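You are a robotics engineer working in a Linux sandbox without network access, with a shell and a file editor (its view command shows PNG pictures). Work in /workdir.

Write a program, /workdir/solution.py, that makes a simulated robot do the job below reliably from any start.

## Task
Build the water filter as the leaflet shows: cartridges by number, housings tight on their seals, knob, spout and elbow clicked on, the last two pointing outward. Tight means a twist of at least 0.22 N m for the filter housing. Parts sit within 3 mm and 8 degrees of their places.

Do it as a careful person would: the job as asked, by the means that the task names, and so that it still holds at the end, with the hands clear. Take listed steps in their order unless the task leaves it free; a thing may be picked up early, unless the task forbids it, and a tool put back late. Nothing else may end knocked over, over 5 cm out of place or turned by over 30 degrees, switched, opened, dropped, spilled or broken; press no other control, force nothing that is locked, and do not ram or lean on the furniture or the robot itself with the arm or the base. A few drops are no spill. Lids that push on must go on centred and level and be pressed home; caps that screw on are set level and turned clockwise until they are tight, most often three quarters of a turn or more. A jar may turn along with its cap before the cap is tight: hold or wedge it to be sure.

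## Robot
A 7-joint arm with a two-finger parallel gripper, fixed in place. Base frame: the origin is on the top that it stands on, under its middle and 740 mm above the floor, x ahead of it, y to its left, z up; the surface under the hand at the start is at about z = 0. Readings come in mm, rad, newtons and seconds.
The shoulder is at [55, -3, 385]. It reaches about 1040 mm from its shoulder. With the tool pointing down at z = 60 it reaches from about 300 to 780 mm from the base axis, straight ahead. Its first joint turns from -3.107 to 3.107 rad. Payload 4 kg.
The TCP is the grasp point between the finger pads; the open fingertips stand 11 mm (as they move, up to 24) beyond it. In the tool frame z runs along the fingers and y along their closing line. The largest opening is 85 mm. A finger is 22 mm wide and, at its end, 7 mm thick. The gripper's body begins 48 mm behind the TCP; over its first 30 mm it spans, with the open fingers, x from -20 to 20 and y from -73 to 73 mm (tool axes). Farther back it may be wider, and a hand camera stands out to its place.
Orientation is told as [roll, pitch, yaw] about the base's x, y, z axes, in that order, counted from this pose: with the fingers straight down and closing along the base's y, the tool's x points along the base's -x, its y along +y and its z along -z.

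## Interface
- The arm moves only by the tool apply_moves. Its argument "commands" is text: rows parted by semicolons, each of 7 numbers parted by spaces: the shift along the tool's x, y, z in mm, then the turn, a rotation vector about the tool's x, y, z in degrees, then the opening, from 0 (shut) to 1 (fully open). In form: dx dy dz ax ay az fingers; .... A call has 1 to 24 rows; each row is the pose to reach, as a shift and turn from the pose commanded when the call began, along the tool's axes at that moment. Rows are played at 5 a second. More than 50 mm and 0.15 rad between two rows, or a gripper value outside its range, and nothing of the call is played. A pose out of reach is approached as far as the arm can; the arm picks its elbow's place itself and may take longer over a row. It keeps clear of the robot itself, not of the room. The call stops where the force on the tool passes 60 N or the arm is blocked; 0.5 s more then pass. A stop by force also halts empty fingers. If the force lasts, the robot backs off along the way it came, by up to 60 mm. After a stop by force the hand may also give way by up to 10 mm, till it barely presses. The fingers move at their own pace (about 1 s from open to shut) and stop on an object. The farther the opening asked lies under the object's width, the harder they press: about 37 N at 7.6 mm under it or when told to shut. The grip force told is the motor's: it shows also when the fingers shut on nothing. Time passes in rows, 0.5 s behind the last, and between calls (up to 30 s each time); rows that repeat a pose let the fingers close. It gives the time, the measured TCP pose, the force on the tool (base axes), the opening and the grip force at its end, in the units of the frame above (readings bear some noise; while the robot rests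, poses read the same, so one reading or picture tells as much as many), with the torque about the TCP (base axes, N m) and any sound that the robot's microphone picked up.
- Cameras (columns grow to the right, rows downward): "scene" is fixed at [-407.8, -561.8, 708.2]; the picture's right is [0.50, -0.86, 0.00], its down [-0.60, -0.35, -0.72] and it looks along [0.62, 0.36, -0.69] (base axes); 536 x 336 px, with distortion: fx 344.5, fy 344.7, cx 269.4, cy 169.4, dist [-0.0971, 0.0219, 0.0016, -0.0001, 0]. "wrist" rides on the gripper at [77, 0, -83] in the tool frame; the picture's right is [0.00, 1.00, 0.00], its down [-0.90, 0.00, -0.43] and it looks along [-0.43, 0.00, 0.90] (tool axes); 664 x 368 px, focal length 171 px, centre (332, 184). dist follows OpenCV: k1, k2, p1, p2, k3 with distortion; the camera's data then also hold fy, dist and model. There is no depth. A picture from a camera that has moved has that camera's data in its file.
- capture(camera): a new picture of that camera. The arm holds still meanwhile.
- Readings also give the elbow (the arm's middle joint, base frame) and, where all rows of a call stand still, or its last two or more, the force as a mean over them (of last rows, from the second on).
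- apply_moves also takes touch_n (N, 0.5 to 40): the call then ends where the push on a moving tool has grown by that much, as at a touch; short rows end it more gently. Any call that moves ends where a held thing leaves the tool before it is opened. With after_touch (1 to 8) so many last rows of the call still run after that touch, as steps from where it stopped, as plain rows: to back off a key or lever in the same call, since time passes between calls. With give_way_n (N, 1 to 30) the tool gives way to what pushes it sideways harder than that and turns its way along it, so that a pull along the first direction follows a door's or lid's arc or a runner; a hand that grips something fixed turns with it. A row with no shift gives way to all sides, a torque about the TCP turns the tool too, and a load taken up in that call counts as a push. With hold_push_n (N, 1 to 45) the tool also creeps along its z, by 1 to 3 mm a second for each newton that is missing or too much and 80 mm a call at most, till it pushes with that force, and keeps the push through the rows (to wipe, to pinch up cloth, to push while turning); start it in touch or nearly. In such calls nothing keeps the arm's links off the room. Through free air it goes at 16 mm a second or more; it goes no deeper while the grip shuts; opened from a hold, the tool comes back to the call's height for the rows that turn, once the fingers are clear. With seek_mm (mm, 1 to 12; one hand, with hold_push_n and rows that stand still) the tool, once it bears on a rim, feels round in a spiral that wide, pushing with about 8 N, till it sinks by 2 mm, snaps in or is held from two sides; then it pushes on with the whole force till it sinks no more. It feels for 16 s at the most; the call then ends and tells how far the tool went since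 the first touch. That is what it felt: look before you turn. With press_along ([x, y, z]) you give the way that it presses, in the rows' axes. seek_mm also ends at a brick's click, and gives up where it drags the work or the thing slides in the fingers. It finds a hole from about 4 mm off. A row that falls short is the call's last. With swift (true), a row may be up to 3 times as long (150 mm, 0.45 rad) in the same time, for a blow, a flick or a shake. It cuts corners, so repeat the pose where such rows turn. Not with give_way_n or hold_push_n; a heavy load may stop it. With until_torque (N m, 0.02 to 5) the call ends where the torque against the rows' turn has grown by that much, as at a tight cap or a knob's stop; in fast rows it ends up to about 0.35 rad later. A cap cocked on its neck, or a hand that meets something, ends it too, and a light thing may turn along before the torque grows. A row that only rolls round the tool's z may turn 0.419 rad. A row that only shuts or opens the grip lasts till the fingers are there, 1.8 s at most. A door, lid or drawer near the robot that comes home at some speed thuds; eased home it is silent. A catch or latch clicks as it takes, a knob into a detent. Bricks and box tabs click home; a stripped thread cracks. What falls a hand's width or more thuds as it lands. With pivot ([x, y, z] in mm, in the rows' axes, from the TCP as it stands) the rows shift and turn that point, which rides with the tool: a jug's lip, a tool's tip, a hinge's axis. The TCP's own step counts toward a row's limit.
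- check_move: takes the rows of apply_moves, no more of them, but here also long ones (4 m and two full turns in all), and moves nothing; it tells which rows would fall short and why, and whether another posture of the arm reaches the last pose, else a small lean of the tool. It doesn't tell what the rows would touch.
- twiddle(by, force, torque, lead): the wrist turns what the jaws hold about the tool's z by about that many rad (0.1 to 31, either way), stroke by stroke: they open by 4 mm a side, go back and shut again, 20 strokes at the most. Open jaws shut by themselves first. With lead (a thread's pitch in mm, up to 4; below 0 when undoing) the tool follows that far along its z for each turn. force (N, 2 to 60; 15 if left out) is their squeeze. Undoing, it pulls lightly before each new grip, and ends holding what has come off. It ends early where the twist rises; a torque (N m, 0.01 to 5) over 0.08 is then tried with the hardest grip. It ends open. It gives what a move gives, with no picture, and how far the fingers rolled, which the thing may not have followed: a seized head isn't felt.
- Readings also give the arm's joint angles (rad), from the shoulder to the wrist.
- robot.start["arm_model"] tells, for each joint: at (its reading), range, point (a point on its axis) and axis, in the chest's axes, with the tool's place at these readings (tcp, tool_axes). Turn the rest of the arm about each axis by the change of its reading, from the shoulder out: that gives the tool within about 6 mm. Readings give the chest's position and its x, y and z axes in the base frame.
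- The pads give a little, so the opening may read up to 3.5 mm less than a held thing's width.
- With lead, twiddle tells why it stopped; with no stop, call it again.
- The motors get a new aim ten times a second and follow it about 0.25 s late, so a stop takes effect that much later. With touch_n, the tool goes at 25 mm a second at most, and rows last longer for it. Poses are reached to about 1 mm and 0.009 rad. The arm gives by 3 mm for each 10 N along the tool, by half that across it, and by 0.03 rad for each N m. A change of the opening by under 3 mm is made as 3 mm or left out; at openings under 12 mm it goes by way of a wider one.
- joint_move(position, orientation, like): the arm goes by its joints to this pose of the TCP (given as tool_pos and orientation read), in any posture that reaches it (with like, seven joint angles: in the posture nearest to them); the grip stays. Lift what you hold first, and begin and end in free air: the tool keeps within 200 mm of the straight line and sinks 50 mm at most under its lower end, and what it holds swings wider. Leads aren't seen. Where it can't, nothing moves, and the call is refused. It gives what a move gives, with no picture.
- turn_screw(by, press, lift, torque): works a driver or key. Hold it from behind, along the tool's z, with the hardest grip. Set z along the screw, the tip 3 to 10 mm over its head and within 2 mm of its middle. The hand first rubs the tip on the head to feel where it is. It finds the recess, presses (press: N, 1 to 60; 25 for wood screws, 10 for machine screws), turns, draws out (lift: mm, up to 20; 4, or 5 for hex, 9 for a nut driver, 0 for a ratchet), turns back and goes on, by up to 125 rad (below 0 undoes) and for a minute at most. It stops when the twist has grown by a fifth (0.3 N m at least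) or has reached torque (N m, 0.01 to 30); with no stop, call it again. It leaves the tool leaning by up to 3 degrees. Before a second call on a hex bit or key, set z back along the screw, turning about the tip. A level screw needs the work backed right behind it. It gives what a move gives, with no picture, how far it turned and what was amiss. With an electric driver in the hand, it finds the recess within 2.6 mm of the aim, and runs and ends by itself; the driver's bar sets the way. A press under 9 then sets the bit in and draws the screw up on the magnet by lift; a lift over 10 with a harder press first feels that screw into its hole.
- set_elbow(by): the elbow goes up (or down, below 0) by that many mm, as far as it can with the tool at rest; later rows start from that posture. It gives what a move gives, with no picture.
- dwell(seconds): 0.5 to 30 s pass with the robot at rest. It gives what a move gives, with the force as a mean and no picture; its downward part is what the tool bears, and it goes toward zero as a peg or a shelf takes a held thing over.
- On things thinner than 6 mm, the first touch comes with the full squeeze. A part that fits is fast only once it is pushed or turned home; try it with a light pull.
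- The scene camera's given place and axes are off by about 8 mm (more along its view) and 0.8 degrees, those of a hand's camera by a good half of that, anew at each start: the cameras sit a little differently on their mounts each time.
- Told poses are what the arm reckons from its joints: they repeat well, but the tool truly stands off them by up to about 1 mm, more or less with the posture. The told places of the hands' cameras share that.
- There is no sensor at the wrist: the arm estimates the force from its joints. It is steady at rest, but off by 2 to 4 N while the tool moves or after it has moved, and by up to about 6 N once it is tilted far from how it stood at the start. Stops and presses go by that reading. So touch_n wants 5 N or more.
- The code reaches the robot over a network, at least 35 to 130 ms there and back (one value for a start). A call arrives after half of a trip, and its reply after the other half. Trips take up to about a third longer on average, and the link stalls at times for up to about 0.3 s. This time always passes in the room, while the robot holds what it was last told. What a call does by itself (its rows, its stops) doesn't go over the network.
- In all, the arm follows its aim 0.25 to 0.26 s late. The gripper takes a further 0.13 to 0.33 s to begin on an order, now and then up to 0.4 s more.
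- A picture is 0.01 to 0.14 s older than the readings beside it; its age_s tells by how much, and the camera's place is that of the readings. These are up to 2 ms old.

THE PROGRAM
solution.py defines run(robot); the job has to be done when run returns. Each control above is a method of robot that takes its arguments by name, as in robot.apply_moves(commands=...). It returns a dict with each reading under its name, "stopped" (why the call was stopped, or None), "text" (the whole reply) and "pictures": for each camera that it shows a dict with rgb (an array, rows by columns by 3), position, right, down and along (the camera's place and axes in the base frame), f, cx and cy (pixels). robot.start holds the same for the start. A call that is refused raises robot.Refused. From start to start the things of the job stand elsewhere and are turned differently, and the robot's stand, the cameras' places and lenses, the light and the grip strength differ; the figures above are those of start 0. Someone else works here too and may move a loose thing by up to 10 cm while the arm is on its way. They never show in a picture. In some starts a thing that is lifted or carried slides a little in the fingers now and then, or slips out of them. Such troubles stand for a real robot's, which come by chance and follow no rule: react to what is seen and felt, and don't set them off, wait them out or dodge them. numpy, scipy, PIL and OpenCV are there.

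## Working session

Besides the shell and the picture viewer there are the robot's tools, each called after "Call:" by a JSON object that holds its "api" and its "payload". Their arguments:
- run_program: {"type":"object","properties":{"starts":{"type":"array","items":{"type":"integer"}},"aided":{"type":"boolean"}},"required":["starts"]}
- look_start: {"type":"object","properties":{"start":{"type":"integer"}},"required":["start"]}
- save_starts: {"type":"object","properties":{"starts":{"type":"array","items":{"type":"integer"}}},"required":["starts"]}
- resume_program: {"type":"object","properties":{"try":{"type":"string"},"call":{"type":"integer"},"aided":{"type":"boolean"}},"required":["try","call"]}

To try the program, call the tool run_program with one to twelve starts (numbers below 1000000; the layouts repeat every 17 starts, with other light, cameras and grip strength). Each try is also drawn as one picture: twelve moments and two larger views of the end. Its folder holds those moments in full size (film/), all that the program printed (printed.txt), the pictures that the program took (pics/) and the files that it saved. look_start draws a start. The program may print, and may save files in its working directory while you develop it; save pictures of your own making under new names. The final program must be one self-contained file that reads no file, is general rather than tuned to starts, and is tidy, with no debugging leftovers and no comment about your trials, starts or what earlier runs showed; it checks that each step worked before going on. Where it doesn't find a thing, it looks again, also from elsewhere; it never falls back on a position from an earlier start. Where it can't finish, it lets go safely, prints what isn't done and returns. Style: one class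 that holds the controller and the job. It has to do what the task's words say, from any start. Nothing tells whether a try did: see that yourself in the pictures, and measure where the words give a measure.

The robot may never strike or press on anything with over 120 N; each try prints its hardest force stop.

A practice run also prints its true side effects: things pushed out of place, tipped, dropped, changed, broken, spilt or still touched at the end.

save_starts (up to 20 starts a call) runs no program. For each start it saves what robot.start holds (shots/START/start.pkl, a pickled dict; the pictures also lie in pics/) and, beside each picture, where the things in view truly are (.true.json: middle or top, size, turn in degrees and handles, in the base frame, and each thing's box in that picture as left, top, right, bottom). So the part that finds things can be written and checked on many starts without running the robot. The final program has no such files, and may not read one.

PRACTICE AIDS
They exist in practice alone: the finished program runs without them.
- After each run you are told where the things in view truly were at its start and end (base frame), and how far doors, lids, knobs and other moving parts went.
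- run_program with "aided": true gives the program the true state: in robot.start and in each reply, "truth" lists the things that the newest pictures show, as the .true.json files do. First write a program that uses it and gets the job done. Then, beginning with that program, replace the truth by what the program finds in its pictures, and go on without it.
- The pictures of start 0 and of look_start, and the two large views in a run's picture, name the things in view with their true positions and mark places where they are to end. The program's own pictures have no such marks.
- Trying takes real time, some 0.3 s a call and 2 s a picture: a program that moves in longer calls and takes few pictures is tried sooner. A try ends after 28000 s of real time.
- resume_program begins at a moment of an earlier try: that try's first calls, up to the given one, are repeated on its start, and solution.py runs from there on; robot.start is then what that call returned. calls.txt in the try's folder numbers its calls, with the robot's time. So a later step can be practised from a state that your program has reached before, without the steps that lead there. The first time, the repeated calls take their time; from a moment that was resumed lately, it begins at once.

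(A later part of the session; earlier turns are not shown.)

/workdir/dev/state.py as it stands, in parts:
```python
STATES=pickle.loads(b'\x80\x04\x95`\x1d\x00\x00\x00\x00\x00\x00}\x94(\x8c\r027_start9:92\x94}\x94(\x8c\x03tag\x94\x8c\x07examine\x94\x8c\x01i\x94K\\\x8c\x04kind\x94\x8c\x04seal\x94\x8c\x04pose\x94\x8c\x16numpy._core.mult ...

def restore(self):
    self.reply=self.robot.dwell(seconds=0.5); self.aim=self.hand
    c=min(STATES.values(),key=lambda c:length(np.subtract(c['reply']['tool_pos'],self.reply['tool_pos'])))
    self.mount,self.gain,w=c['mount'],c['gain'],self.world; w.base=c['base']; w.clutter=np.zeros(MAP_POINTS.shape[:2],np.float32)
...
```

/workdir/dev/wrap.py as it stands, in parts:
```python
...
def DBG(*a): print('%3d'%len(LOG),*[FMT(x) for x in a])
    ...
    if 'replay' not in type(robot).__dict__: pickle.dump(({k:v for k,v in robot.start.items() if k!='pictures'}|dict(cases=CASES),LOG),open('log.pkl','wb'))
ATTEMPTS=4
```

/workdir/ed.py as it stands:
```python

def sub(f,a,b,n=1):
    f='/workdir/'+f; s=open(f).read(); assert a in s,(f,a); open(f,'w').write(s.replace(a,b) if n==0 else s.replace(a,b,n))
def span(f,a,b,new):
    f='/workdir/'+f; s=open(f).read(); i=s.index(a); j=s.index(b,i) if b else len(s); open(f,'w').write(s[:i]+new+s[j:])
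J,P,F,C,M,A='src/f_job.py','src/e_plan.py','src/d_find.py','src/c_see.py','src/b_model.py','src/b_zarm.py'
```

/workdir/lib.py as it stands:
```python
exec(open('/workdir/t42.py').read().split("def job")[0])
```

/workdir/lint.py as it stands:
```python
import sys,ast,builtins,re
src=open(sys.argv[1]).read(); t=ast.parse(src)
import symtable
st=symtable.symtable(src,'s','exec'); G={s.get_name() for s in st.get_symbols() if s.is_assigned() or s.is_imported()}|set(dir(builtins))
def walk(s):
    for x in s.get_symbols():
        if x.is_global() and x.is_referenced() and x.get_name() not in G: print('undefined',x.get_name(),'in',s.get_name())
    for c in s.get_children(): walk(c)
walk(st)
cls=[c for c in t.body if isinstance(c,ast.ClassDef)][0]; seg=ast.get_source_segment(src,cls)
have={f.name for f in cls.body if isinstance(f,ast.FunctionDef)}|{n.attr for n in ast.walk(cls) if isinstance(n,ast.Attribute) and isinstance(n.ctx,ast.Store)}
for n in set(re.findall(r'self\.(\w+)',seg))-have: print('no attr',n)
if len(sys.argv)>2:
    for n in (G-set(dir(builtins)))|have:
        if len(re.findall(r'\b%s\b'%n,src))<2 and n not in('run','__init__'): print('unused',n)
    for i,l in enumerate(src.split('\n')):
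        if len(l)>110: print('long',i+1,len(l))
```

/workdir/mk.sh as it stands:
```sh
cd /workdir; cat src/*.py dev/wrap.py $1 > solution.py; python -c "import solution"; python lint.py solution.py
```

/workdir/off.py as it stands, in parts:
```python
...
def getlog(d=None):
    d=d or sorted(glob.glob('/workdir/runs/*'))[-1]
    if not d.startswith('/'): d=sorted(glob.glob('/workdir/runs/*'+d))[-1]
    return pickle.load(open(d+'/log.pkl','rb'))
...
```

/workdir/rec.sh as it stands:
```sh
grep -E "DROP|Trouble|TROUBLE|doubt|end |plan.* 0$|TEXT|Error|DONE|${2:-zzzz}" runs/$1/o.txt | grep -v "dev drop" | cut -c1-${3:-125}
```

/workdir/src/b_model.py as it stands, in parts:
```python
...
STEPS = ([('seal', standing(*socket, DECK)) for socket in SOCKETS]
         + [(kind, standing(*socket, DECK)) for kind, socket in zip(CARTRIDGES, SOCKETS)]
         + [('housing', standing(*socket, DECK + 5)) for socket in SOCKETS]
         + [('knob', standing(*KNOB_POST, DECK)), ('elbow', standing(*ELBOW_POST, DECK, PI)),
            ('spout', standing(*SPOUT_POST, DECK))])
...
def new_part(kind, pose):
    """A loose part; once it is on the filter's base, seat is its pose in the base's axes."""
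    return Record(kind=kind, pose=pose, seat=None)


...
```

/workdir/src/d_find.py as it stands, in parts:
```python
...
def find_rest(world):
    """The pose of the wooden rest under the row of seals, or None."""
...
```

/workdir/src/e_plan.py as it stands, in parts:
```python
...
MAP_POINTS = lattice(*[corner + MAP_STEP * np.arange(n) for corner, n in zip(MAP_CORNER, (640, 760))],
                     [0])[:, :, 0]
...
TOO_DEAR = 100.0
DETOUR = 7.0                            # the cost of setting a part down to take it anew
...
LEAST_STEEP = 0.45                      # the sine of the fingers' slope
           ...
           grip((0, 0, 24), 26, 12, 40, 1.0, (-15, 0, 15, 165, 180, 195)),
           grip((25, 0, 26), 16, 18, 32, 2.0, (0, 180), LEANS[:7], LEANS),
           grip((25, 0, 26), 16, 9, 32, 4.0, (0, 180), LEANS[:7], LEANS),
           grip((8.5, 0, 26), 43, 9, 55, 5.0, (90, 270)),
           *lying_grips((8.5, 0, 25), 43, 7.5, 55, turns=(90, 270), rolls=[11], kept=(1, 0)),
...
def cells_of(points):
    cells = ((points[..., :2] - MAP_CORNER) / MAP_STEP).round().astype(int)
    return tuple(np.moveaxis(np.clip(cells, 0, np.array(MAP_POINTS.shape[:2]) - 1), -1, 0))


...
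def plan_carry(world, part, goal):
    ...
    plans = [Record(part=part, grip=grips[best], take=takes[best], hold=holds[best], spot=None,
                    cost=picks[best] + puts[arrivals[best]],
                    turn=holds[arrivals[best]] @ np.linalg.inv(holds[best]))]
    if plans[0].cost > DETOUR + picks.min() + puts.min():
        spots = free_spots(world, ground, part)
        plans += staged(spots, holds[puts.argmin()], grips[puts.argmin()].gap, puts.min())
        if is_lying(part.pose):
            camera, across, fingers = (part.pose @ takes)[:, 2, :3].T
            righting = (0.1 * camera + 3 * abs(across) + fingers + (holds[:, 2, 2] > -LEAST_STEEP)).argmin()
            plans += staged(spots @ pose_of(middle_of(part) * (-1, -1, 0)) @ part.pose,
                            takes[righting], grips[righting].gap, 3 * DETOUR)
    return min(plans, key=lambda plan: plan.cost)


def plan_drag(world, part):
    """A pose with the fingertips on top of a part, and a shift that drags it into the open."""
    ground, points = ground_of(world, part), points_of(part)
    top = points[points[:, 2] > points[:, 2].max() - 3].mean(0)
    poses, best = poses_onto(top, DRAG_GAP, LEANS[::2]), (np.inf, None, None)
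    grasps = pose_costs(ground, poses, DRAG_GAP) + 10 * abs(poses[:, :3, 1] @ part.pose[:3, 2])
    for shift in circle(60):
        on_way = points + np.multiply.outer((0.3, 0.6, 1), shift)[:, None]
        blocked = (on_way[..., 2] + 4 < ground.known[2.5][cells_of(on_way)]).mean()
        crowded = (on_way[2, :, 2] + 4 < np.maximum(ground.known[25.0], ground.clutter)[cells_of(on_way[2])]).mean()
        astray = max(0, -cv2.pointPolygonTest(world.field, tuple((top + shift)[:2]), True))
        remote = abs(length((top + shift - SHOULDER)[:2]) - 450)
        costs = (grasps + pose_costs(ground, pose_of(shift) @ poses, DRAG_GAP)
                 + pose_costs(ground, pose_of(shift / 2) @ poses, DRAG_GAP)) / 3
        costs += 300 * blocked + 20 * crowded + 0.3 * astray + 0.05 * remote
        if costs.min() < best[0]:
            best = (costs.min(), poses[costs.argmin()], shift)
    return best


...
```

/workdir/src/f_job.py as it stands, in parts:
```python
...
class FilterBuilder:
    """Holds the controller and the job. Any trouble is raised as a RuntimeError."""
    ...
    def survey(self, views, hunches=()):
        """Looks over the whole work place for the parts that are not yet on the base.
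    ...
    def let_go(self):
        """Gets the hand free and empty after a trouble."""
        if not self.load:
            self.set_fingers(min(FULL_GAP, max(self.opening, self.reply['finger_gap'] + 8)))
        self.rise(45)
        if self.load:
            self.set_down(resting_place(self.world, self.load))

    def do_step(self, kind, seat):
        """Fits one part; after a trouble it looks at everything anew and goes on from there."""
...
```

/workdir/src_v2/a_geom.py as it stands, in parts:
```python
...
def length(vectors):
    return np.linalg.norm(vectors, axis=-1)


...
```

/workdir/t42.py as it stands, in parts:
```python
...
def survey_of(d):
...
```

```bash
cd /workdir && python - <<'E'
exec(open('ed.py').read())
sub(P,'16, 18, 32, 2.0, (0, 180)','16, 18, 32, 4.0, (0, 180)')
sub(P,'16, 9, 32, 4.0, (0, 180)','16, 9, 32, 6.0, (0, 180)')
sub(P,'43, 9, 55, 5.0, (90, 270))','43, 9, 55, 7.0, (90, 270))')
E
cat mkstate.py dev/x5.py | cut -c1-250; cut -c1-100 dev/state.py | head -5
```

```text
exec(open('off.py').read())
out={}
for a in sys.argv[1:]:
    d,i=a.split(':'); i=int(i); S,L=getlog(d); c=min([c for c in S['cases'] if c['tag']=='examine'],key=lambda c:abs(c['i']-i))
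    r=[l[2] for l in L[:i] if 'tool_pos' in l[2]][-1]
    out[a]=dict(c,reply={k:v for k,v in r.items() if k not in('pictures','truth')})
open('dev/state.py','w').write('STATES=pickle.loads(%r)\n'%pickle.dumps(out)+'''
def restore(self):
    self.reply=self.robot.dwell(seconds=0.5); self.aim=self.hand
    c=min(STATES.values(),key=lambda c:length(np.subtract(c['reply']['tool_pos'],self.reply['tool_pos'])))
    self.mount,self.gain,w=c['mount'],c['gain'],self.world; w.base=c['base']; w.clutter=np.zeros(MAP_POINTS.shape[:2],np.float32)
    p=new_part(c['kind'],c['pose']); p.seat=np.linalg.inv(w.base)@p.pose; w.parts=[p]; globals()['is_lacking']=lambda w,k:False
    return p
_init=FilterBuilder.__init__
def __init__(self,robot):
    if 'tool_pos' not in robot.start: robot.start=robot.dwell(seconds=0.5)
    _init(self,robot)
FilterBuilder.__init__=__init__
''')
STRADDLE=48.0
def seat_seal(self, seal):
    for _ in range(3):
        found, support = best_reading(self.close_views(seal), [seal])
        DBG('seated', top_of(found) - top_of(seal), ERR(seal))
        if not is_shown(found, support) or not is_on(found, seal.pose):
            break
        if top_of(found) < top_of(seal) + 3:
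            return True
        self.push_seal(seal, found)
    return False
def push_seal(self, seal, found):
    pose, way = straddle_pose(self.world, seal, unit(found.pose[:3, 2] * (-1, -1, 0)))
    mid = pose_of(way * (STRADDLE / 2 - 22)) @ pose
    self.opening = 72
    self.reach_onto(mid, 28)
    self.lower(31)
    self.set_fingers(51); DBG('closed',self.hand[2,3]-mid[2,3],self.reply['finger_gap'],self.reply['force'],self.look() and ERR(seal))
    self.set_fingers(62)
    self.move(raised(pose,28)); DBG('up',self.look() and ERR(seal))
    self.set_fingers(STRADDLE)
    for room in (-3, -0.5, 0.5, 1.5, 2.5, 3.5):
        self.move(pose_of(room * way) @ raised(pose, self.aim[2, 3] - pose[2, 3]))
        self.lower(self.hand[2, 3] - pose[2, 3] + 3, 10)
        excess = self.hand[2, 3] - pose[2, 3]
        DBG('straddle', room, excess, self.reply['finger_gap'],self.reply['force'],self.look() and ERR(seal))
        if excess < 9:
            break
    self.set_fingers(STRADDLE + 16)
    self.rise(40)
FilterBuilder.push_seal=push_seal; FilterBuilder.seat_seal=seat_seal
def _build(self):
    DBG(self.seat_seal(restore(self)))
FilterBuilder.build=_build
STATES=pickle.loads(b'\x80\x04\x95`\x1d\x00\x00\x00\x00\x00\x00}\x94(\x8c\r027_start9:92\x94}\x94(\x

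def restore(self):
    self.reply=self.robot.dwell(seconds=0.5); self.aim=self.hand
    c=min(STATES.values(),key=lambda c:length(np.subtract(c['reply']['tool_pos'],self.reply['tool_po
```

```bash
cd /workdir && cat > mkstate.py <<'E'
# RUN:call:first:last  -> resumes with steps first..last (0-based) after a trouble
exec(open('lib.py').read())
out={}
for a in sys.argv[1:]:
    d,i,n,m=a.split(':'); i=int(i); S,L=getlog(d); c=min(S['cases'],key=lambda c:abs(c['i']-i))
    r=[l[2] for l in L[:i] if 'tool_pos' in l[2]][-1]; _,w,T=survey_of(d); w.parts=[new_part(k,p) for k,p in T]
    out[a]=dict(c,at=r['tool_pos'],n=int(n),m=int(m),rest=find_rest(w),field=cv2.convexHull(np.float32([p[:2,3] for k,p in T])))
open('dev/state.py','w').write('STATES=pickle.loads(%r)\n'%pickle.dumps(out)+'''
_init=FilterBuilder.__init__
def __init__(self,robot):
    robot.start=robot.dwell(seconds=0.5)
    _init(self,robot)
FilterBuilder.__init__=__init__
def _build(self):
    c=min(STATES.values(),key=lambda c:length(np.subtract(c['at'],self.reply['tool_pos'])))
    self.mount,self.gain,w=c['mount'],c['gain'],self.world; w.base,w.rest,w.field=c['base'],c['rest'],c['field']; w.clutter=np.zeros(MAP_POINTS.shape[:2],np.float32)
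    w.parts=[Record(kind=k,pose=w.base@s,seat=s) for k,s in STEPS[:c['n']]]; self.opening=self.reply['finger_gap']
    k,s=STEPS[c['n']]; self.let_go(); self.survey([],[new_part(k,w.base@s)])
    for k,s in STEPS[c['n']:c['m']+1]: self.do_step(k,s)
    DBG('DONE')
FilterBuilder.build=_build
''')
E
python mkstate.py 035_start214:301:10:10 032_start16:153:1:2 032_start5:184:2:2 032_start9:191:4:4 && ./mk.sh dev/state.py
```

```text
(no output)
```

Call:
{"api": "resume_program", "payload": {"try": "032_start5", "call": 184, "aided": true}}

```text
start 5: the program ran to its end; ended at 836 s after 173 calls; force stops 0; side effects: none; picture: runs/036_start5/film.png
truly, at the start (base frame, mm): water filter base middle [65.0, -316.0, 34.0], turned -143.0 degrees; housing seal middle [196.0, -370.0, 19.0], turned -124.0 degrees; sediment cartridge middle [276.0, -336.0, 50.0], turned 71.0 degrees; housing seal middle [146.0, -444.0, 19.0], turned -124.0 degrees; carbon cartridge middle [183.0, -112.0, 50.0], turned -1.0 degrees; housing seal middle [95.0, -519.0, 19.0], turned -124.0 degrees; mineral cartridge middle [301.0, -222.0, 50.0], turned -54.0 degrees; filter housing middle [-264.0, -373.0, 58.0], turned -133.0 degrees; filter housing middle [-103.0, -513.0, 58.0], turned -62.0 degrees; filter housing middle [62.0, -651.0, 58.0], turned 164.0 degrees; gooseneck spout middle [-308.0, -471.0, 65.0], turned 111.0 degrees; inlet elbow middle [274.0, -128.0, 18.0], turned -44.0 degrees; flow knob middle [430.0, -259.0, 13.0], turned -19.0 degrees; seal rest middle [146.0, -444.0, 8.0], turned -124.0 degrees; leaflet middle [314.0, -520.0, 133.0], turned -135.0 degrees
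truly, at the end (base frame, mm): water filter base middle [64.0, -315.0, 34.0], turned -144.0 degrees; housing seal middle [19.0, -464.0, 3.0], turned 118.0 degrees; sediment cartridge middle [276.0, -336.0, 50.0], turned 71.0 degrees; housing seal middle [136.0, -271.0, 45.0], turned -77.0 degrees; carbon cartridge middle [183.0, -112.0, 50.0], turned -1.0 degrees; housing seal middle [68.0, -321.0, 45.0], turned -84.0 degrees; mineral cartridge middle [301.0, -222.0, 50.0], turned -54.0 degrees; filter housing middle [-264.0, -373.0, 58.0], turned -133.0 degrees; filter housing middle [-103.0, -513.0, 58.0], turned -62.0 degrees; filter housing middle [62.0, -651.0, 58.0], turned 164.0 degrees; gooseneck spout middle [-308.0, -471.0, 65.0], turned 111.0 degrees; inlet elbow middle [274.0, -128.0, 18.0], turned -44.0 degrees; flow knob middle [430.0, -259.0, 13.0], turned -19.0 degrees; seal rest middle [145.0, -444.0, 8.0], turned -124.0 degrees; leaflet middle [314.0, -520.0, 133.0], turned -135.0 degrees
```

Call:
{"api": "resume_program", "payload": {"try": "032_start9", "call": 191, "aided": true}}

```text
start 9: the program ran to its end; ended at 598 s after 129 calls; force stops 0; side effects: none; picture: runs/037_start9/film.png
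truly, at the start (base frame, mm): water filter base middle [389.0, 65.0, 34.0], turned -126.0 degrees; housing seal middle [607.0, 40.0, 19.0], turned -134.0 degrees; sediment cartridge middle [704.0, 121.0, 50.0], turned -148.0 degrees; housing seal middle [545.0, -25.0, 19.0], turned -134.0 degrees; carbon cartridge middle [572.0, 249.0, 50.0], turned 33.0 degrees; housing seal middle [483.0, -90.0, 19.0], turned -134.0 degrees; mineral cartridge middle [766.0, 201.0, 50.0], turned 72.0 degrees; filter housing middle [204.0, -100.0, 58.0], turned -151.0 degrees; filter housing middle [281.0, -153.0, 58.0], turned -137.0 degrees; filter housing middle [311.0, -294.0, 58.0], turned -7.0 degrees; gooseneck spout middle [186.0, -212.0, 65.0], turned -112.0 degrees; inlet elbow middle [487.0, 313.0, 18.0], turned -111.0 degrees; flow knob middle [606.0, 177.0, 13.0], turned 83.0 degrees; leaflet middle [639.0, -155.0, 133.0], turned -133.0 degrees
truly, at the end (base frame, mm): water filter base middle [389.0, 65.0, 34.0], turned -126.0 degrees; housing seal middle [346.0, -8.0, 45.0], turned 124.0 degrees; sediment cartridge middle [445.0, 129.0, 92.0], turned -148.0 degrees; housing seal middle [394.0, 60.0, 45.0], turned -140.0 degrees; carbon cartridge middle [395.0, 60.0, 92.0], turned 12.0 degrees; housing seal middle [444.0, 130.0, 45.0], turned -113.0 degrees; mineral cartridge middle [766.0, 201.0, 50.0], turned 72.0 degrees; filter housing middle [204.0, -100.0, 58.0], turned -151.0 degrees; filter housing middle [281.0, -153.0, 58.0], turned -137.0 degrees; filter housing middle [311.0, -294.0, 58.0], turned -7.0 degrees; gooseneck spout middle [186.0, -212.0, 65.0], turned -112.0 degrees; inlet elbow middle [483.0, 319.0, 18.0], turned -116.0 degrees; flow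 knob middle [606.0, 177.0, 13.0], turned 83.0 degrees; seal rest middle [544.0, -20.0, 8.0], turned -133.0 degrees; leaflet middle [639.0, -155.0, 133.0], turned -133.0 degrees
```

Call:
{"api": "resume_program", "payload": {"try": "035_start214", "call": 301, "aided": true}}

```text
start 214: the program ran to its end; ended at 1274 s after 282 calls; force stops 0; side effects: none; picture: runs/038_start214/film.png
truly, at the start (base frame, mm): water filter base middle [403.0, 78.0, 34.0], turned -145.0 degrees; housing seal middle [590.0, 14.0, 19.0], turned -135.0 degrees; sediment cartridge middle [633.0, 159.0, 50.0], turned -87.0 degrees; housing seal middle [526.0, -49.0, 19.0], turned -135.0 degrees; carbon cartridge middle [432.0, 290.0, 50.0], turned -162.0 degrees; housing seal middle [462.0, -113.0, 19.0], turned -135.0 degrees; mineral cartridge middle [619.0, 236.0, 50.0], turned 163.0 degrees; filter housing middle [215.0, -82.0, 58.0], turned -136.0 degrees; filter housing middle [386.0, -172.0, 58.0], turned -47.0 degrees; filter housing middle [311.0, -262.0, 58.0], turned -72.0 degrees; inlet elbow middle [518.0, 270.0, 18.0], turned -140.0 degrees; flow knob middle [702.0, 263.0, 13.0], turned 12.0 degrees
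truly, at the end (base frame, mm): water filter base middle [402.0, 78.0, 34.0], turned -145.0 degrees; carbon cartridge middle [406.0, 71.0, 92.0], turned 177.0 degrees; mineral cartridge middle [336.0, 23.0, 92.0], turned 143.0 degrees; filter housing middle [336.0, 23.0, 104.0], turned -95.0 degrees; filter housing middle [476.0, 120.0, 104.0], turned -3.0 degrees; filter housing middle [406.0, 71.0, 104.0], turned -21.0 degrees; gooseneck spout middle [146.0, -175.0, 65.0], turned 93.0 degrees; inlet elbow middle [523.0, 296.0, 11.0], turned 60.0 degrees; flow knob middle [266.0, 17.0, 55.0], turned -58.0 degrees; scrap tray middle [850.0, 355.0, 11.0], turned -135.0 degrees; seal rest middle [526.0, -48.0, 8.0], turned -135.0 degrees; leaflet middle [647.0, -163.0, 133.0], turned -131.0 degrees
```

```bash
cd /workdir && for d in $(ls runs | tail -3); do echo "## $d"; ./rec.sh $d | grep -v " inf " | head -22; done
```

```text
## 036_start5
 39 doubt seal 1.26 0.45 [130 64 26.8] 1.3 true [-0 -0.3 -0.8] tilt 66
 39 plan seal 1.54e+03 [0 0 2.5] [-1.68 637.6 38.1 1.12 0.34 0.54] 0
 39 TEXT drag 0.74 [-1.72 444.4 77.2 0.84 0 0] [60 0 0]
Trouble: the hand cannot get at the seal
 44 TROUBLE 0 [55.1 -439.3 67.4] [-2 -443 27] tilt 72; [137 -271 45] tilt 0; [69 -322 45] tilt 0;
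 82 doubt seal 1.52 0.95 [129.5 62.2 26.8] 1.3 true [-0.3 -0.2 0.2] tilt 72
 82 plan seal 1.67e+03 [0 0 2.5] [-1.69 635.9 38.1 1.11 0.34 0.54] 0
 82 TEXT drag 0.83 [-1.72 442.6 77.2 0.85 0 0] [55.4 -23 0]
Trouble: the hand cannot get at the seal
 87 TROUBLE 1 [49.7 -460.2 67] [-4 -442 27] tilt 74; [137 -271 45] tilt 0; [69 -321 45] tilt 0;
125 doubt seal 1.55 0.98 [129.8 61.6 26.8] 1.3 true [-0.8 -0.2 0.2] tilt 74
125 plan seal 1.76e+03 [0 0 2.5] [-1.69 635.1 38.1 1.11 0.34 0.54] 0
125 TEXT drag 0.83 [-1.72 441.8 77.2 0.85 0 0] [55.4 -23 0]
Trouble: the hand cannot get at the seal
130 TROUBLE 2 [48.6 -459 72.8] [-4 -442 27] tilt 76; [137 -271 45] tilt 0; [69 -321 45] tilt 0;
168 doubt seal 1.47 0.82 [130.1 60.8 26.8] 1.3 true [-0.2 -0.6 0.2] tilt 76
168 plan seal 1.76e+03 [0 0 2.5] [-1.33 497.6 38.1 0.04 0.34 -0.54] 0
168 TEXT drag 0.83 [-1.72 441.4 77.2 0.85 0 0] [55.4 -23 0]
Trouble: the hand cannot get at the seal
173 TROUBLE 3 [48.4 -459.4 67] [19 -464 3] tilt 180; [136 -271 45] tilt 0; [68 -321 45] tilt 0;
    raise RuntimeError(f'the {kind} could not be fitted')
RuntimeError: the seal could not be fitted
## 037_start9
 37 doubt carbon 1.38 0.77 [-255.9 -35.7 17] 1.57 true [1 0.8 0] tilt 90
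 39 end carbon 0 1.73 
 41 end carbon 100 0.45 
 41 plan carbon 355 [0 0 32] [0.58 653.8 29.7 -0.02 0.31 0] 0
 41 TEXT drag 5.99 [0.58 536.1 58.1 -0.06 0 0] [42.4 -42.4 0]
Trouble: the hand cannot get at the carbon
 46 TROUBLE 0 [551.7 250.3 57.8] [523 283 17] tilt 90;
 82 doubt carbon 1.4 0.78 [-256.2 -17.8 17] 1.57 true [1 -0 0] tilt 90
 84 end carbon 0 1.59 
 86 end carbon 100 0.97 
 86 plan carbon 39.6 [0 0 32] [0.55 560.8 27.5 0.01 0 0] 0
 99 plan carbon 26.9 [0 0 68] [0.75 702.5 29.5 0.86 0.63 0] 0
129 DONE
## 038_start214
 38 doubt elbow 1.31 0.74 [-186.6 -73 12.8] 1.57 true [2.5 2.9 8.8] tilt 90 yaw -1
 38 plan elbow 38.8 [0 0 18] [0.49 509.9 31 0.5 -0.02 -0] 0
 50 plan elbow 37 [0 0 18] [0.51 562.4 31 0.48 -0.02 -0] 0
 62 plan elbow 37 [0 0 18] [0.51 562.4 31 0.48 -0.02 -0] 0
Trouble: no grasp suits the elbow
 75 TROUBLE 0 [552.4 279.4 83.2] [550 275 11] tilt 90;
112 doubt elbow 1.55 0.92 [-241.3 -80.7 12.8] 1.57 true [1.1 0.4 -0.2] tilt 90 yaw 1
112 plan elbow 37 [0 0 18] [0.51 563.5 31 0.46 -0.02 -0] 0
124 plan elbow 37 [0 0 18] [0.51 562.2 31 0.47 -0.02 -0] 0
136 plan elbow 37 [0 0 18] [0.51 562.2 31 0.47 -0.02 -0] 0
Trouble: no grasp suits the elbow
149 TROUBLE 1 [552.7 279.7 80.8] [550 275 11] tilt 90;
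186 doubt elbow 1.56 0.9 [-240.8 -81 12.8] 1.57 true [1.5 0.4 -0.2] tilt 90 yaw 1
186 plan elbow 37.1 [0 0 18] [0.51 563.1 31 0.44 -0.02 0] 0
198 plan elbow 37.1 [0 0 18] [0.51 562.4 31 0.44 -0.02 0] 0
210 plan elbow 37.1 [0 0 18] [0.51 562.4 31 0.44 -0.02 0] 0
Trouble: no grasp suits the elbow
223 TROUBLE 2 [552.3 278.5 81.3] [549 275 11] tilt 90;
260 doubt elbow 1.54 0.91 [-240.9 -80.5 12.8] 1.57 true [0.6 0.4 -0.2] tilt 90 yaw 1
260 plan elbow 37.2 [0 0 18] [0.51 563.1 31 0.41 -0.02 -0] 0
272 plan elbow 37.2 [0 0 18] [0.51 562.2 31 0.41 -0.02 -0] 0
281 TEXT apply_moves stopped in row 6: the held thing left the tool; the commanded pose is now the measured one
```

```bash
cd /workdir && python - <<'E'
exec(open('ed.py').read())
sub(P,'fingers + (holds[:, 2, 2] > -LEAST_STEEP))','fingers + 3 * (holds[:, 2, 2] > -LEAST_STEEP))')
span(P,'''        on_way = points +''','''        astray =''','''        on_way = points + np.multiply.outer((0.3, 0.6, 1), shift)[:, None]
        blocked, crowded = ((on_way[..., 2] + 4 < tops[cells_of(on_way)]).mean()
                            for tops in (ground.known[2.5], np.maximum(ground.known[25.0], ground.clutter)))
''')
sub(P,'300 * blocked + 20 * crowded','300 * blocked + 60 * crowded')
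E
./mk.sh dev/state.py
```

```text
(no output)
```

Call:
{"api": "resume_program", "payload": {"try": "032_start5", "call": 184, "aided": true}}

```text
start 5: the program ran to its end; ended at 725 s after 144 calls; force stops 0; side effects: none; picture: runs/039_start5/film.png
truly, at the start (base frame, mm): water filter base middle [65.0, -316.0, 34.0], turned -143.0 degrees; housing seal middle [196.0, -370.0, 19.0], turned -124.0 degrees; sediment cartridge middle [276.0, -336.0, 50.0], turned 71.0 degrees; housing seal middle [146.0, -444.0, 19.0], turned -124.0 degrees; carbon cartridge middle [183.0, -112.0, 50.0], turned -1.0 degrees; housing seal middle [95.0, -519.0, 19.0], turned -124.0 degrees; mineral cartridge middle [301.0, -222.0, 50.0], turned -54.0 degrees; filter housing middle [-264.0, -373.0, 58.0], turned -133.0 degrees; filter housing middle [-103.0, -513.0, 58.0], turned -62.0 degrees; filter housing middle [62.0, -651.0, 58.0], turned 164.0 degrees; gooseneck spout middle [-308.0, -471.0, 65.0], turned 111.0 degrees; inlet elbow middle [274.0, -128.0, 18.0], turned -44.0 degrees; flow knob middle [430.0, -259.0, 13.0], turned -19.0 degrees; seal rest middle [146.0, -444.0, 8.0], turned -124.0 degrees; leaflet middle [314.0, -520.0, 133.0], turned -135.0 degrees
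truly, at the end (base frame, mm): water filter base middle [65.0, -316.0, 34.0], turned -143.0 degrees; housing seal middle [2.0, -372.0, 45.0], turned 127.0 degrees; sediment cartridge middle [276.0, -336.0, 50.0], turned 71.0 degrees; housing seal middle [137.0, -271.0, 45.0], turned -77.0 degrees; carbon cartridge middle [183.0, -112.0, 50.0], turned -1.0 degrees; housing seal middle [69.0, -322.0, 45.0], turned -83.0 degrees; mineral cartridge middle [301.0, -222.0, 50.0], turned -54.0 degrees; filter housing middle [-264.0, -373.0, 58.0], turned -133.0 degrees; filter housing middle [-103.0, -513.0, 58.0], turned -62.0 degrees; filter housing middle [62.0, -651.0, 58.0], turned 164.0 degrees; gooseneck spout middle [-308.0, -471.0, 65.0], turned 111.0 degrees; inlet elbow middle [274.0, -128.0, 18.0], turned -44.0 degrees; flow knob middle [430.0, -259.0, 13.0], turned -19.0 degrees; seal rest middle [145.0, -444.0, 8.0], turned -124.0 degrees; leaflet middle [314.0, -520.0, 133.0], turned -135.0 degrees
```

Call:
{"api": "resume_program", "payload": {"try": "032_start16", "call": 153, "aided": true}}

```text
start 16: the program ran to its end; ended at 848 s after 231 calls; force stops 0; side effects: none; picture: runs/040_start16/film.png
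truly, at the start (base frame, mm): water filter base middle [165.0, -219.0, 34.0], turned -133.0 degrees; housing seal middle [309.0, -251.0, 19.0], turned -132.0 degrees; sediment cartridge middle [285.0, -3.0, 50.0], turned -143.0 degrees; housing seal middle [248.0, -317.0, 19.0], turned -132.0 degrees; carbon cartridge middle [363.0, -31.0, 50.0], turned 28.0 degrees; housing seal middle [188.0, -384.0, 19.0], turned -132.0 degrees; mineral cartridge middle [386.0, -176.0, 50.0], turned -48.0 degrees; filter housing middle [-1.0, -188.0, 58.0], turned 180.0 degrees; filter housing middle [-73.0, -325.0, 58.0], turned -130.0 degrees; filter housing middle [69.0, -562.0, 58.0], turned -135.0 degrees; gooseneck spout middle [-189.0, -337.0, 65.0], turned 144.0 degrees; inlet elbow middle [401.0, 50.0, 18.0], turned -83.0 degrees; flow knob middle [514.0, -78.0, 13.0], turned -16.0 degrees; leaflet middle [394.0, -402.0, 133.0], turned -132.0 degrees; seal rest middle [248.0, -317.0, 8.0], turned -132.0 degrees
truly, at the end (base frame, mm): water filter base middle [165.0, -219.0, 34.0], turned -133.0 degrees; housing seal middle [172.0, -225.0, 45.0], turned 116.0 degrees; sediment cartridge middle [285.0, -3.0, 50.0], turned -143.0 degrees; housing seal middle [229.0, -162.0, 45.0], turned -51.0 degrees; carbon cartridge middle [363.0, -31.0, 50.0], turned 28.0 degrees; housing seal middle [113.0, -287.0, 45.0], turned -95.0 degrees; mineral cartridge middle [386.0, -176.0, 50.0], turned -48.0 degrees; filter housing middle [-1.0, -188.0, 58.0], turned 180.0 degrees; filter housing middle [-73.0, -325.0, 58.0], turned -130.0 degrees; filter housing middle [69.0, -562.0, 58.0], turned -135.0 degrees; gooseneck spout middle [-189.0, -337.0, 65.0], turned 144.0 degrees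; inlet elbow middle [401.0, 50.0, 18.0], turned -83.0 degrees; flow knob middle [514.0, -78.0, 13.0], turned -16.0 degrees; seal rest middle [249.0, -317.0, 8.0], turned -132.0 degrees; leaflet middle [394.0, -402.0, 133.0], turned -132.0 degrees
```

Call:
{"api": "resume_program", "payload": {"try": "035_start214", "call": 301, "aided": true}}

```text
start 214: the program ran to its end; ended at 1309 s after 297 calls; force stops 0; side effects: none; picture: runs/041_start214/film.png
truly, at the start (base frame, mm): water filter base middle [403.0, 78.0, 34.0], turned -145.0 degrees; housing seal middle [590.0, 14.0, 19.0], turned -135.0 degrees; sediment cartridge middle [633.0, 159.0, 50.0], turned -87.0 degrees; housing seal middle [526.0, -49.0, 19.0], turned -135.0 degrees; carbon cartridge middle [432.0, 290.0, 50.0], turned -162.0 degrees; housing seal middle [462.0, -113.0, 19.0], turned -135.0 degrees; mineral cartridge middle [619.0, 236.0, 50.0], turned 163.0 degrees; filter housing middle [215.0, -82.0, 58.0], turned -136.0 degrees; filter housing middle [386.0, -172.0, 58.0], turned -47.0 degrees; filter housing middle [311.0, -262.0, 58.0], turned -72.0 degrees; inlet elbow middle [518.0, 270.0, 18.0], turned -140.0 degrees; flow knob middle [702.0, 263.0, 13.0], turned 12.0 degrees
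truly, at the end (base frame, mm): water filter base middle [402.0, 78.0, 34.0], turned -145.0 degrees; housing seal middle [476.0, 119.0, 45.0], turned -121.0 degrees; carbon cartridge middle [406.0, 71.0, 92.0], turned 177.0 degrees; mineral cartridge middle [336.0, 23.0, 92.0], turned 143.0 degrees; filter housing middle [336.0, 23.0, 104.0], turned -95.0 degrees; filter housing middle [476.0, 120.0, 104.0], turned -3.0 degrees; filter housing middle [406.0, 71.0, 104.0], turned -21.0 degrees; gooseneck spout middle [146.0, -175.0, 65.0], turned 93.0 degrees; inlet elbow middle [550.0, 274.0, 11.0], turned 62.0 degrees; flow knob middle [266.0, 17.0, 55.0], turned -58.0 degrees; scrap tray middle [850.0, 355.0, 11.0], turned -135.0 degrees; seal rest middle [526.0, -48.0, 8.0], turned -135.0 degrees; leaflet middle [647.0, -163.0, 133.0], turned -131.0 degrees
```

```bash
cd /workdir && for d in $(ls runs | tail -3); do echo "## $d"; ./rec.sh $d "pointing" | grep -v " inf " | head -16; done
```

```text
## 039_start5
 39 doubt seal 1.31 0.43 [130.1 64.2 26.8] 1.3 true [-0.2 0 -0.8] tilt 66
 39 plan seal 1.54e+03 [0 0 2.5] [-1.68 637.9 38.1 1.11 0.34 0.54] 0
 39 TEXT drag 3.77 [-1.72 444.6 77.2 0.84 0 0] [42.4 -42.4 0]
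Trouble: the hand cannot get at the seal
 44 TROUBLE 0 [37.4 -482 67.3] [-2 -443 27] tilt 72; [137 -271 45] tilt 0; [69 -322 45] tilt 0;
 82 doubt seal 1.54 0.95 [129.8 62.2 26.8] 1.3 true [-0.1 -0.1 0.2] tilt 72
 82 plan seal 1.67e+03 [0 0 2.5] [-1.69 636 38.1 1.11 0.34 0.54] 0
 82 TEXT drag 5.64 [-1.72 442.6 77.2 0.85 0 0] [42.4 -42.4 0]
Trouble: the hand cannot get at the seal
 87 TROUBLE 1 [37.2 -480.7 67.4] [17 -467 3] tilt 180; [137 -271 45] tilt 0; [69 -322 45] tilt 0;
125 doubt seal 1.64 0.92 [127.9 93.4 2.5] 0 true [-1 0.1 0.5] tilt 180
144 DONE
## 040_start16
 40 doubt seal 1.82 0.86 [-74.4 127.5 18.5] 0 true [-0.4 -0.4 0.5] tilt 0
 44 doubt seal 1.33 0.97 [2.7 67.7 27] 1.06 true [-0.1 -0.4 -1] tilt 60
 44 plan seal 663 [0 0 2.5] [-1.1 497.6 38.2 -2.31 -0.42 -0.48] 0
 44 TEXT drag 30.7 [-1.06 296.1 75.2 0.36 0 0] [-23 -55.4 0]
Trouble: the hand cannot get at the seal
 49 TROUBLE 0 [180.8 -314.1 67.5] [309 -251 19] tilt 0; [229 -162 45] tilt 0; [200 -273 27] tilt 74;
 88 doubt seal 1.8 0.88 [-74.6 127.5 18.5] 0 true [-0.4 -0.6 0.5] tilt 0
 92 doubt seal 1.56 0.96 [16.3 62 26.8] 1.3 true [0.4 -0.2 0.2] tilt 74
 92 plan seal 1.67e+03 [0 0 2.5] [-1.23 488.6 38.1 0.85 0.34 0.54] 0
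 92 TEXT drag 35.9 [-1.11 300.4 77.2 0.41 0 0] [55.4 23 0]
Trouble: the hand cannot get at the seal
 97 TROUBLE 1 [249.9 -245.8 66.7] [309 -251 19] tilt 0; [229 -162 45] tilt 0; [236 -280 12] tilt 160;
136 doubt seal 1.82 0.86 [-74.3 127.3 18.5] 0 true [-0.2 -0.5 0.5] tilt 0
140 doubt seal 1.6 0.85 [-3.13 93.3 14.1] 0.45 true [0.1 -0.3 -2.1] tilt 160
Trouble: the seal sags in the fingers
173 TROUBLE 0 [137.8 -281.3 110.7] [172 -225 45] tilt 0; [229 -162 45] tilt 0; [114 -290 82] tilt 171;
## 041_start214
 38 doubt elbow 1.56 0.88 [-170.7 -102 12.8] 1.57 true [-0.1 -0.1 -0.2] tilt 90 yaw 1
 38 plan elbow 39.8 [0 0 18] [0.56 493.5 31 -0.99 -0.02 -0] 0
 50 plan elbow 36.9 [0 0 18] [0.51 562.8 31 0.63 -0.02 0] 0
 62 plan elbow 36.9 [0 0 18] [0.51 562.8 31 0.63 -0.02 0] 0
Trouble: no grasp suits the elbow
 75 TROUBLE 0 [553 279 80.6] [550 274 11] tilt 90;
112 doubt elbow 1.56 0.92 [-240.5 -80.7 12.8] 1.57 true [0.6 0.5 -0.2] tilt 90 yaw 1
112 plan elbow 36.9 [0 0 18] [0.51 563.1 31 0.61 -0.02 -0] 0
124 plan elbow 36.9 [0 0 18] [0.51 562.6 31 0.61 -0.02 -0] 0
136 plan elbow 36.9 [0 0 18] [0.51 562.6 31 0.61 -0.02 -0] 0
Trouble: no grasp suits the elbow
149 TROUBLE 1 [552.2 279.2 80.9] [550 274 11] tilt 90;
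186 doubt elbow 1.59 0.9 [-240.8 -80.4 12.8] 1.57 true [0.4 0.3 -0.2] tilt 90 yaw 1
186 plan elbow 36.9 [0 0 18] [0.51 563.4 31 0.58 -0.02 -0] 0
198 plan elbow 36.9 [0 0 18] [0.51 562.6 31 0.58 -0.02 -0] 0
210 plan elbow 36.9 [0 0 18] [0.51 562.6 31 0.58 -0.02 -0] 0
```

```bash
cd /workdir && python - <<'E'
exec(open('ed.py').read())
sub(P,'grips[righting].gap, 3 * DETOUR)','grips[righting].gap, TOO_DEAR / 2)')
E
sed -i 's/^ATTEMPTS=4/ATTEMPTS=6/' dev/wrap.py; ./mk.sh; cp -r src src_v3
```

```text
(no output)
```

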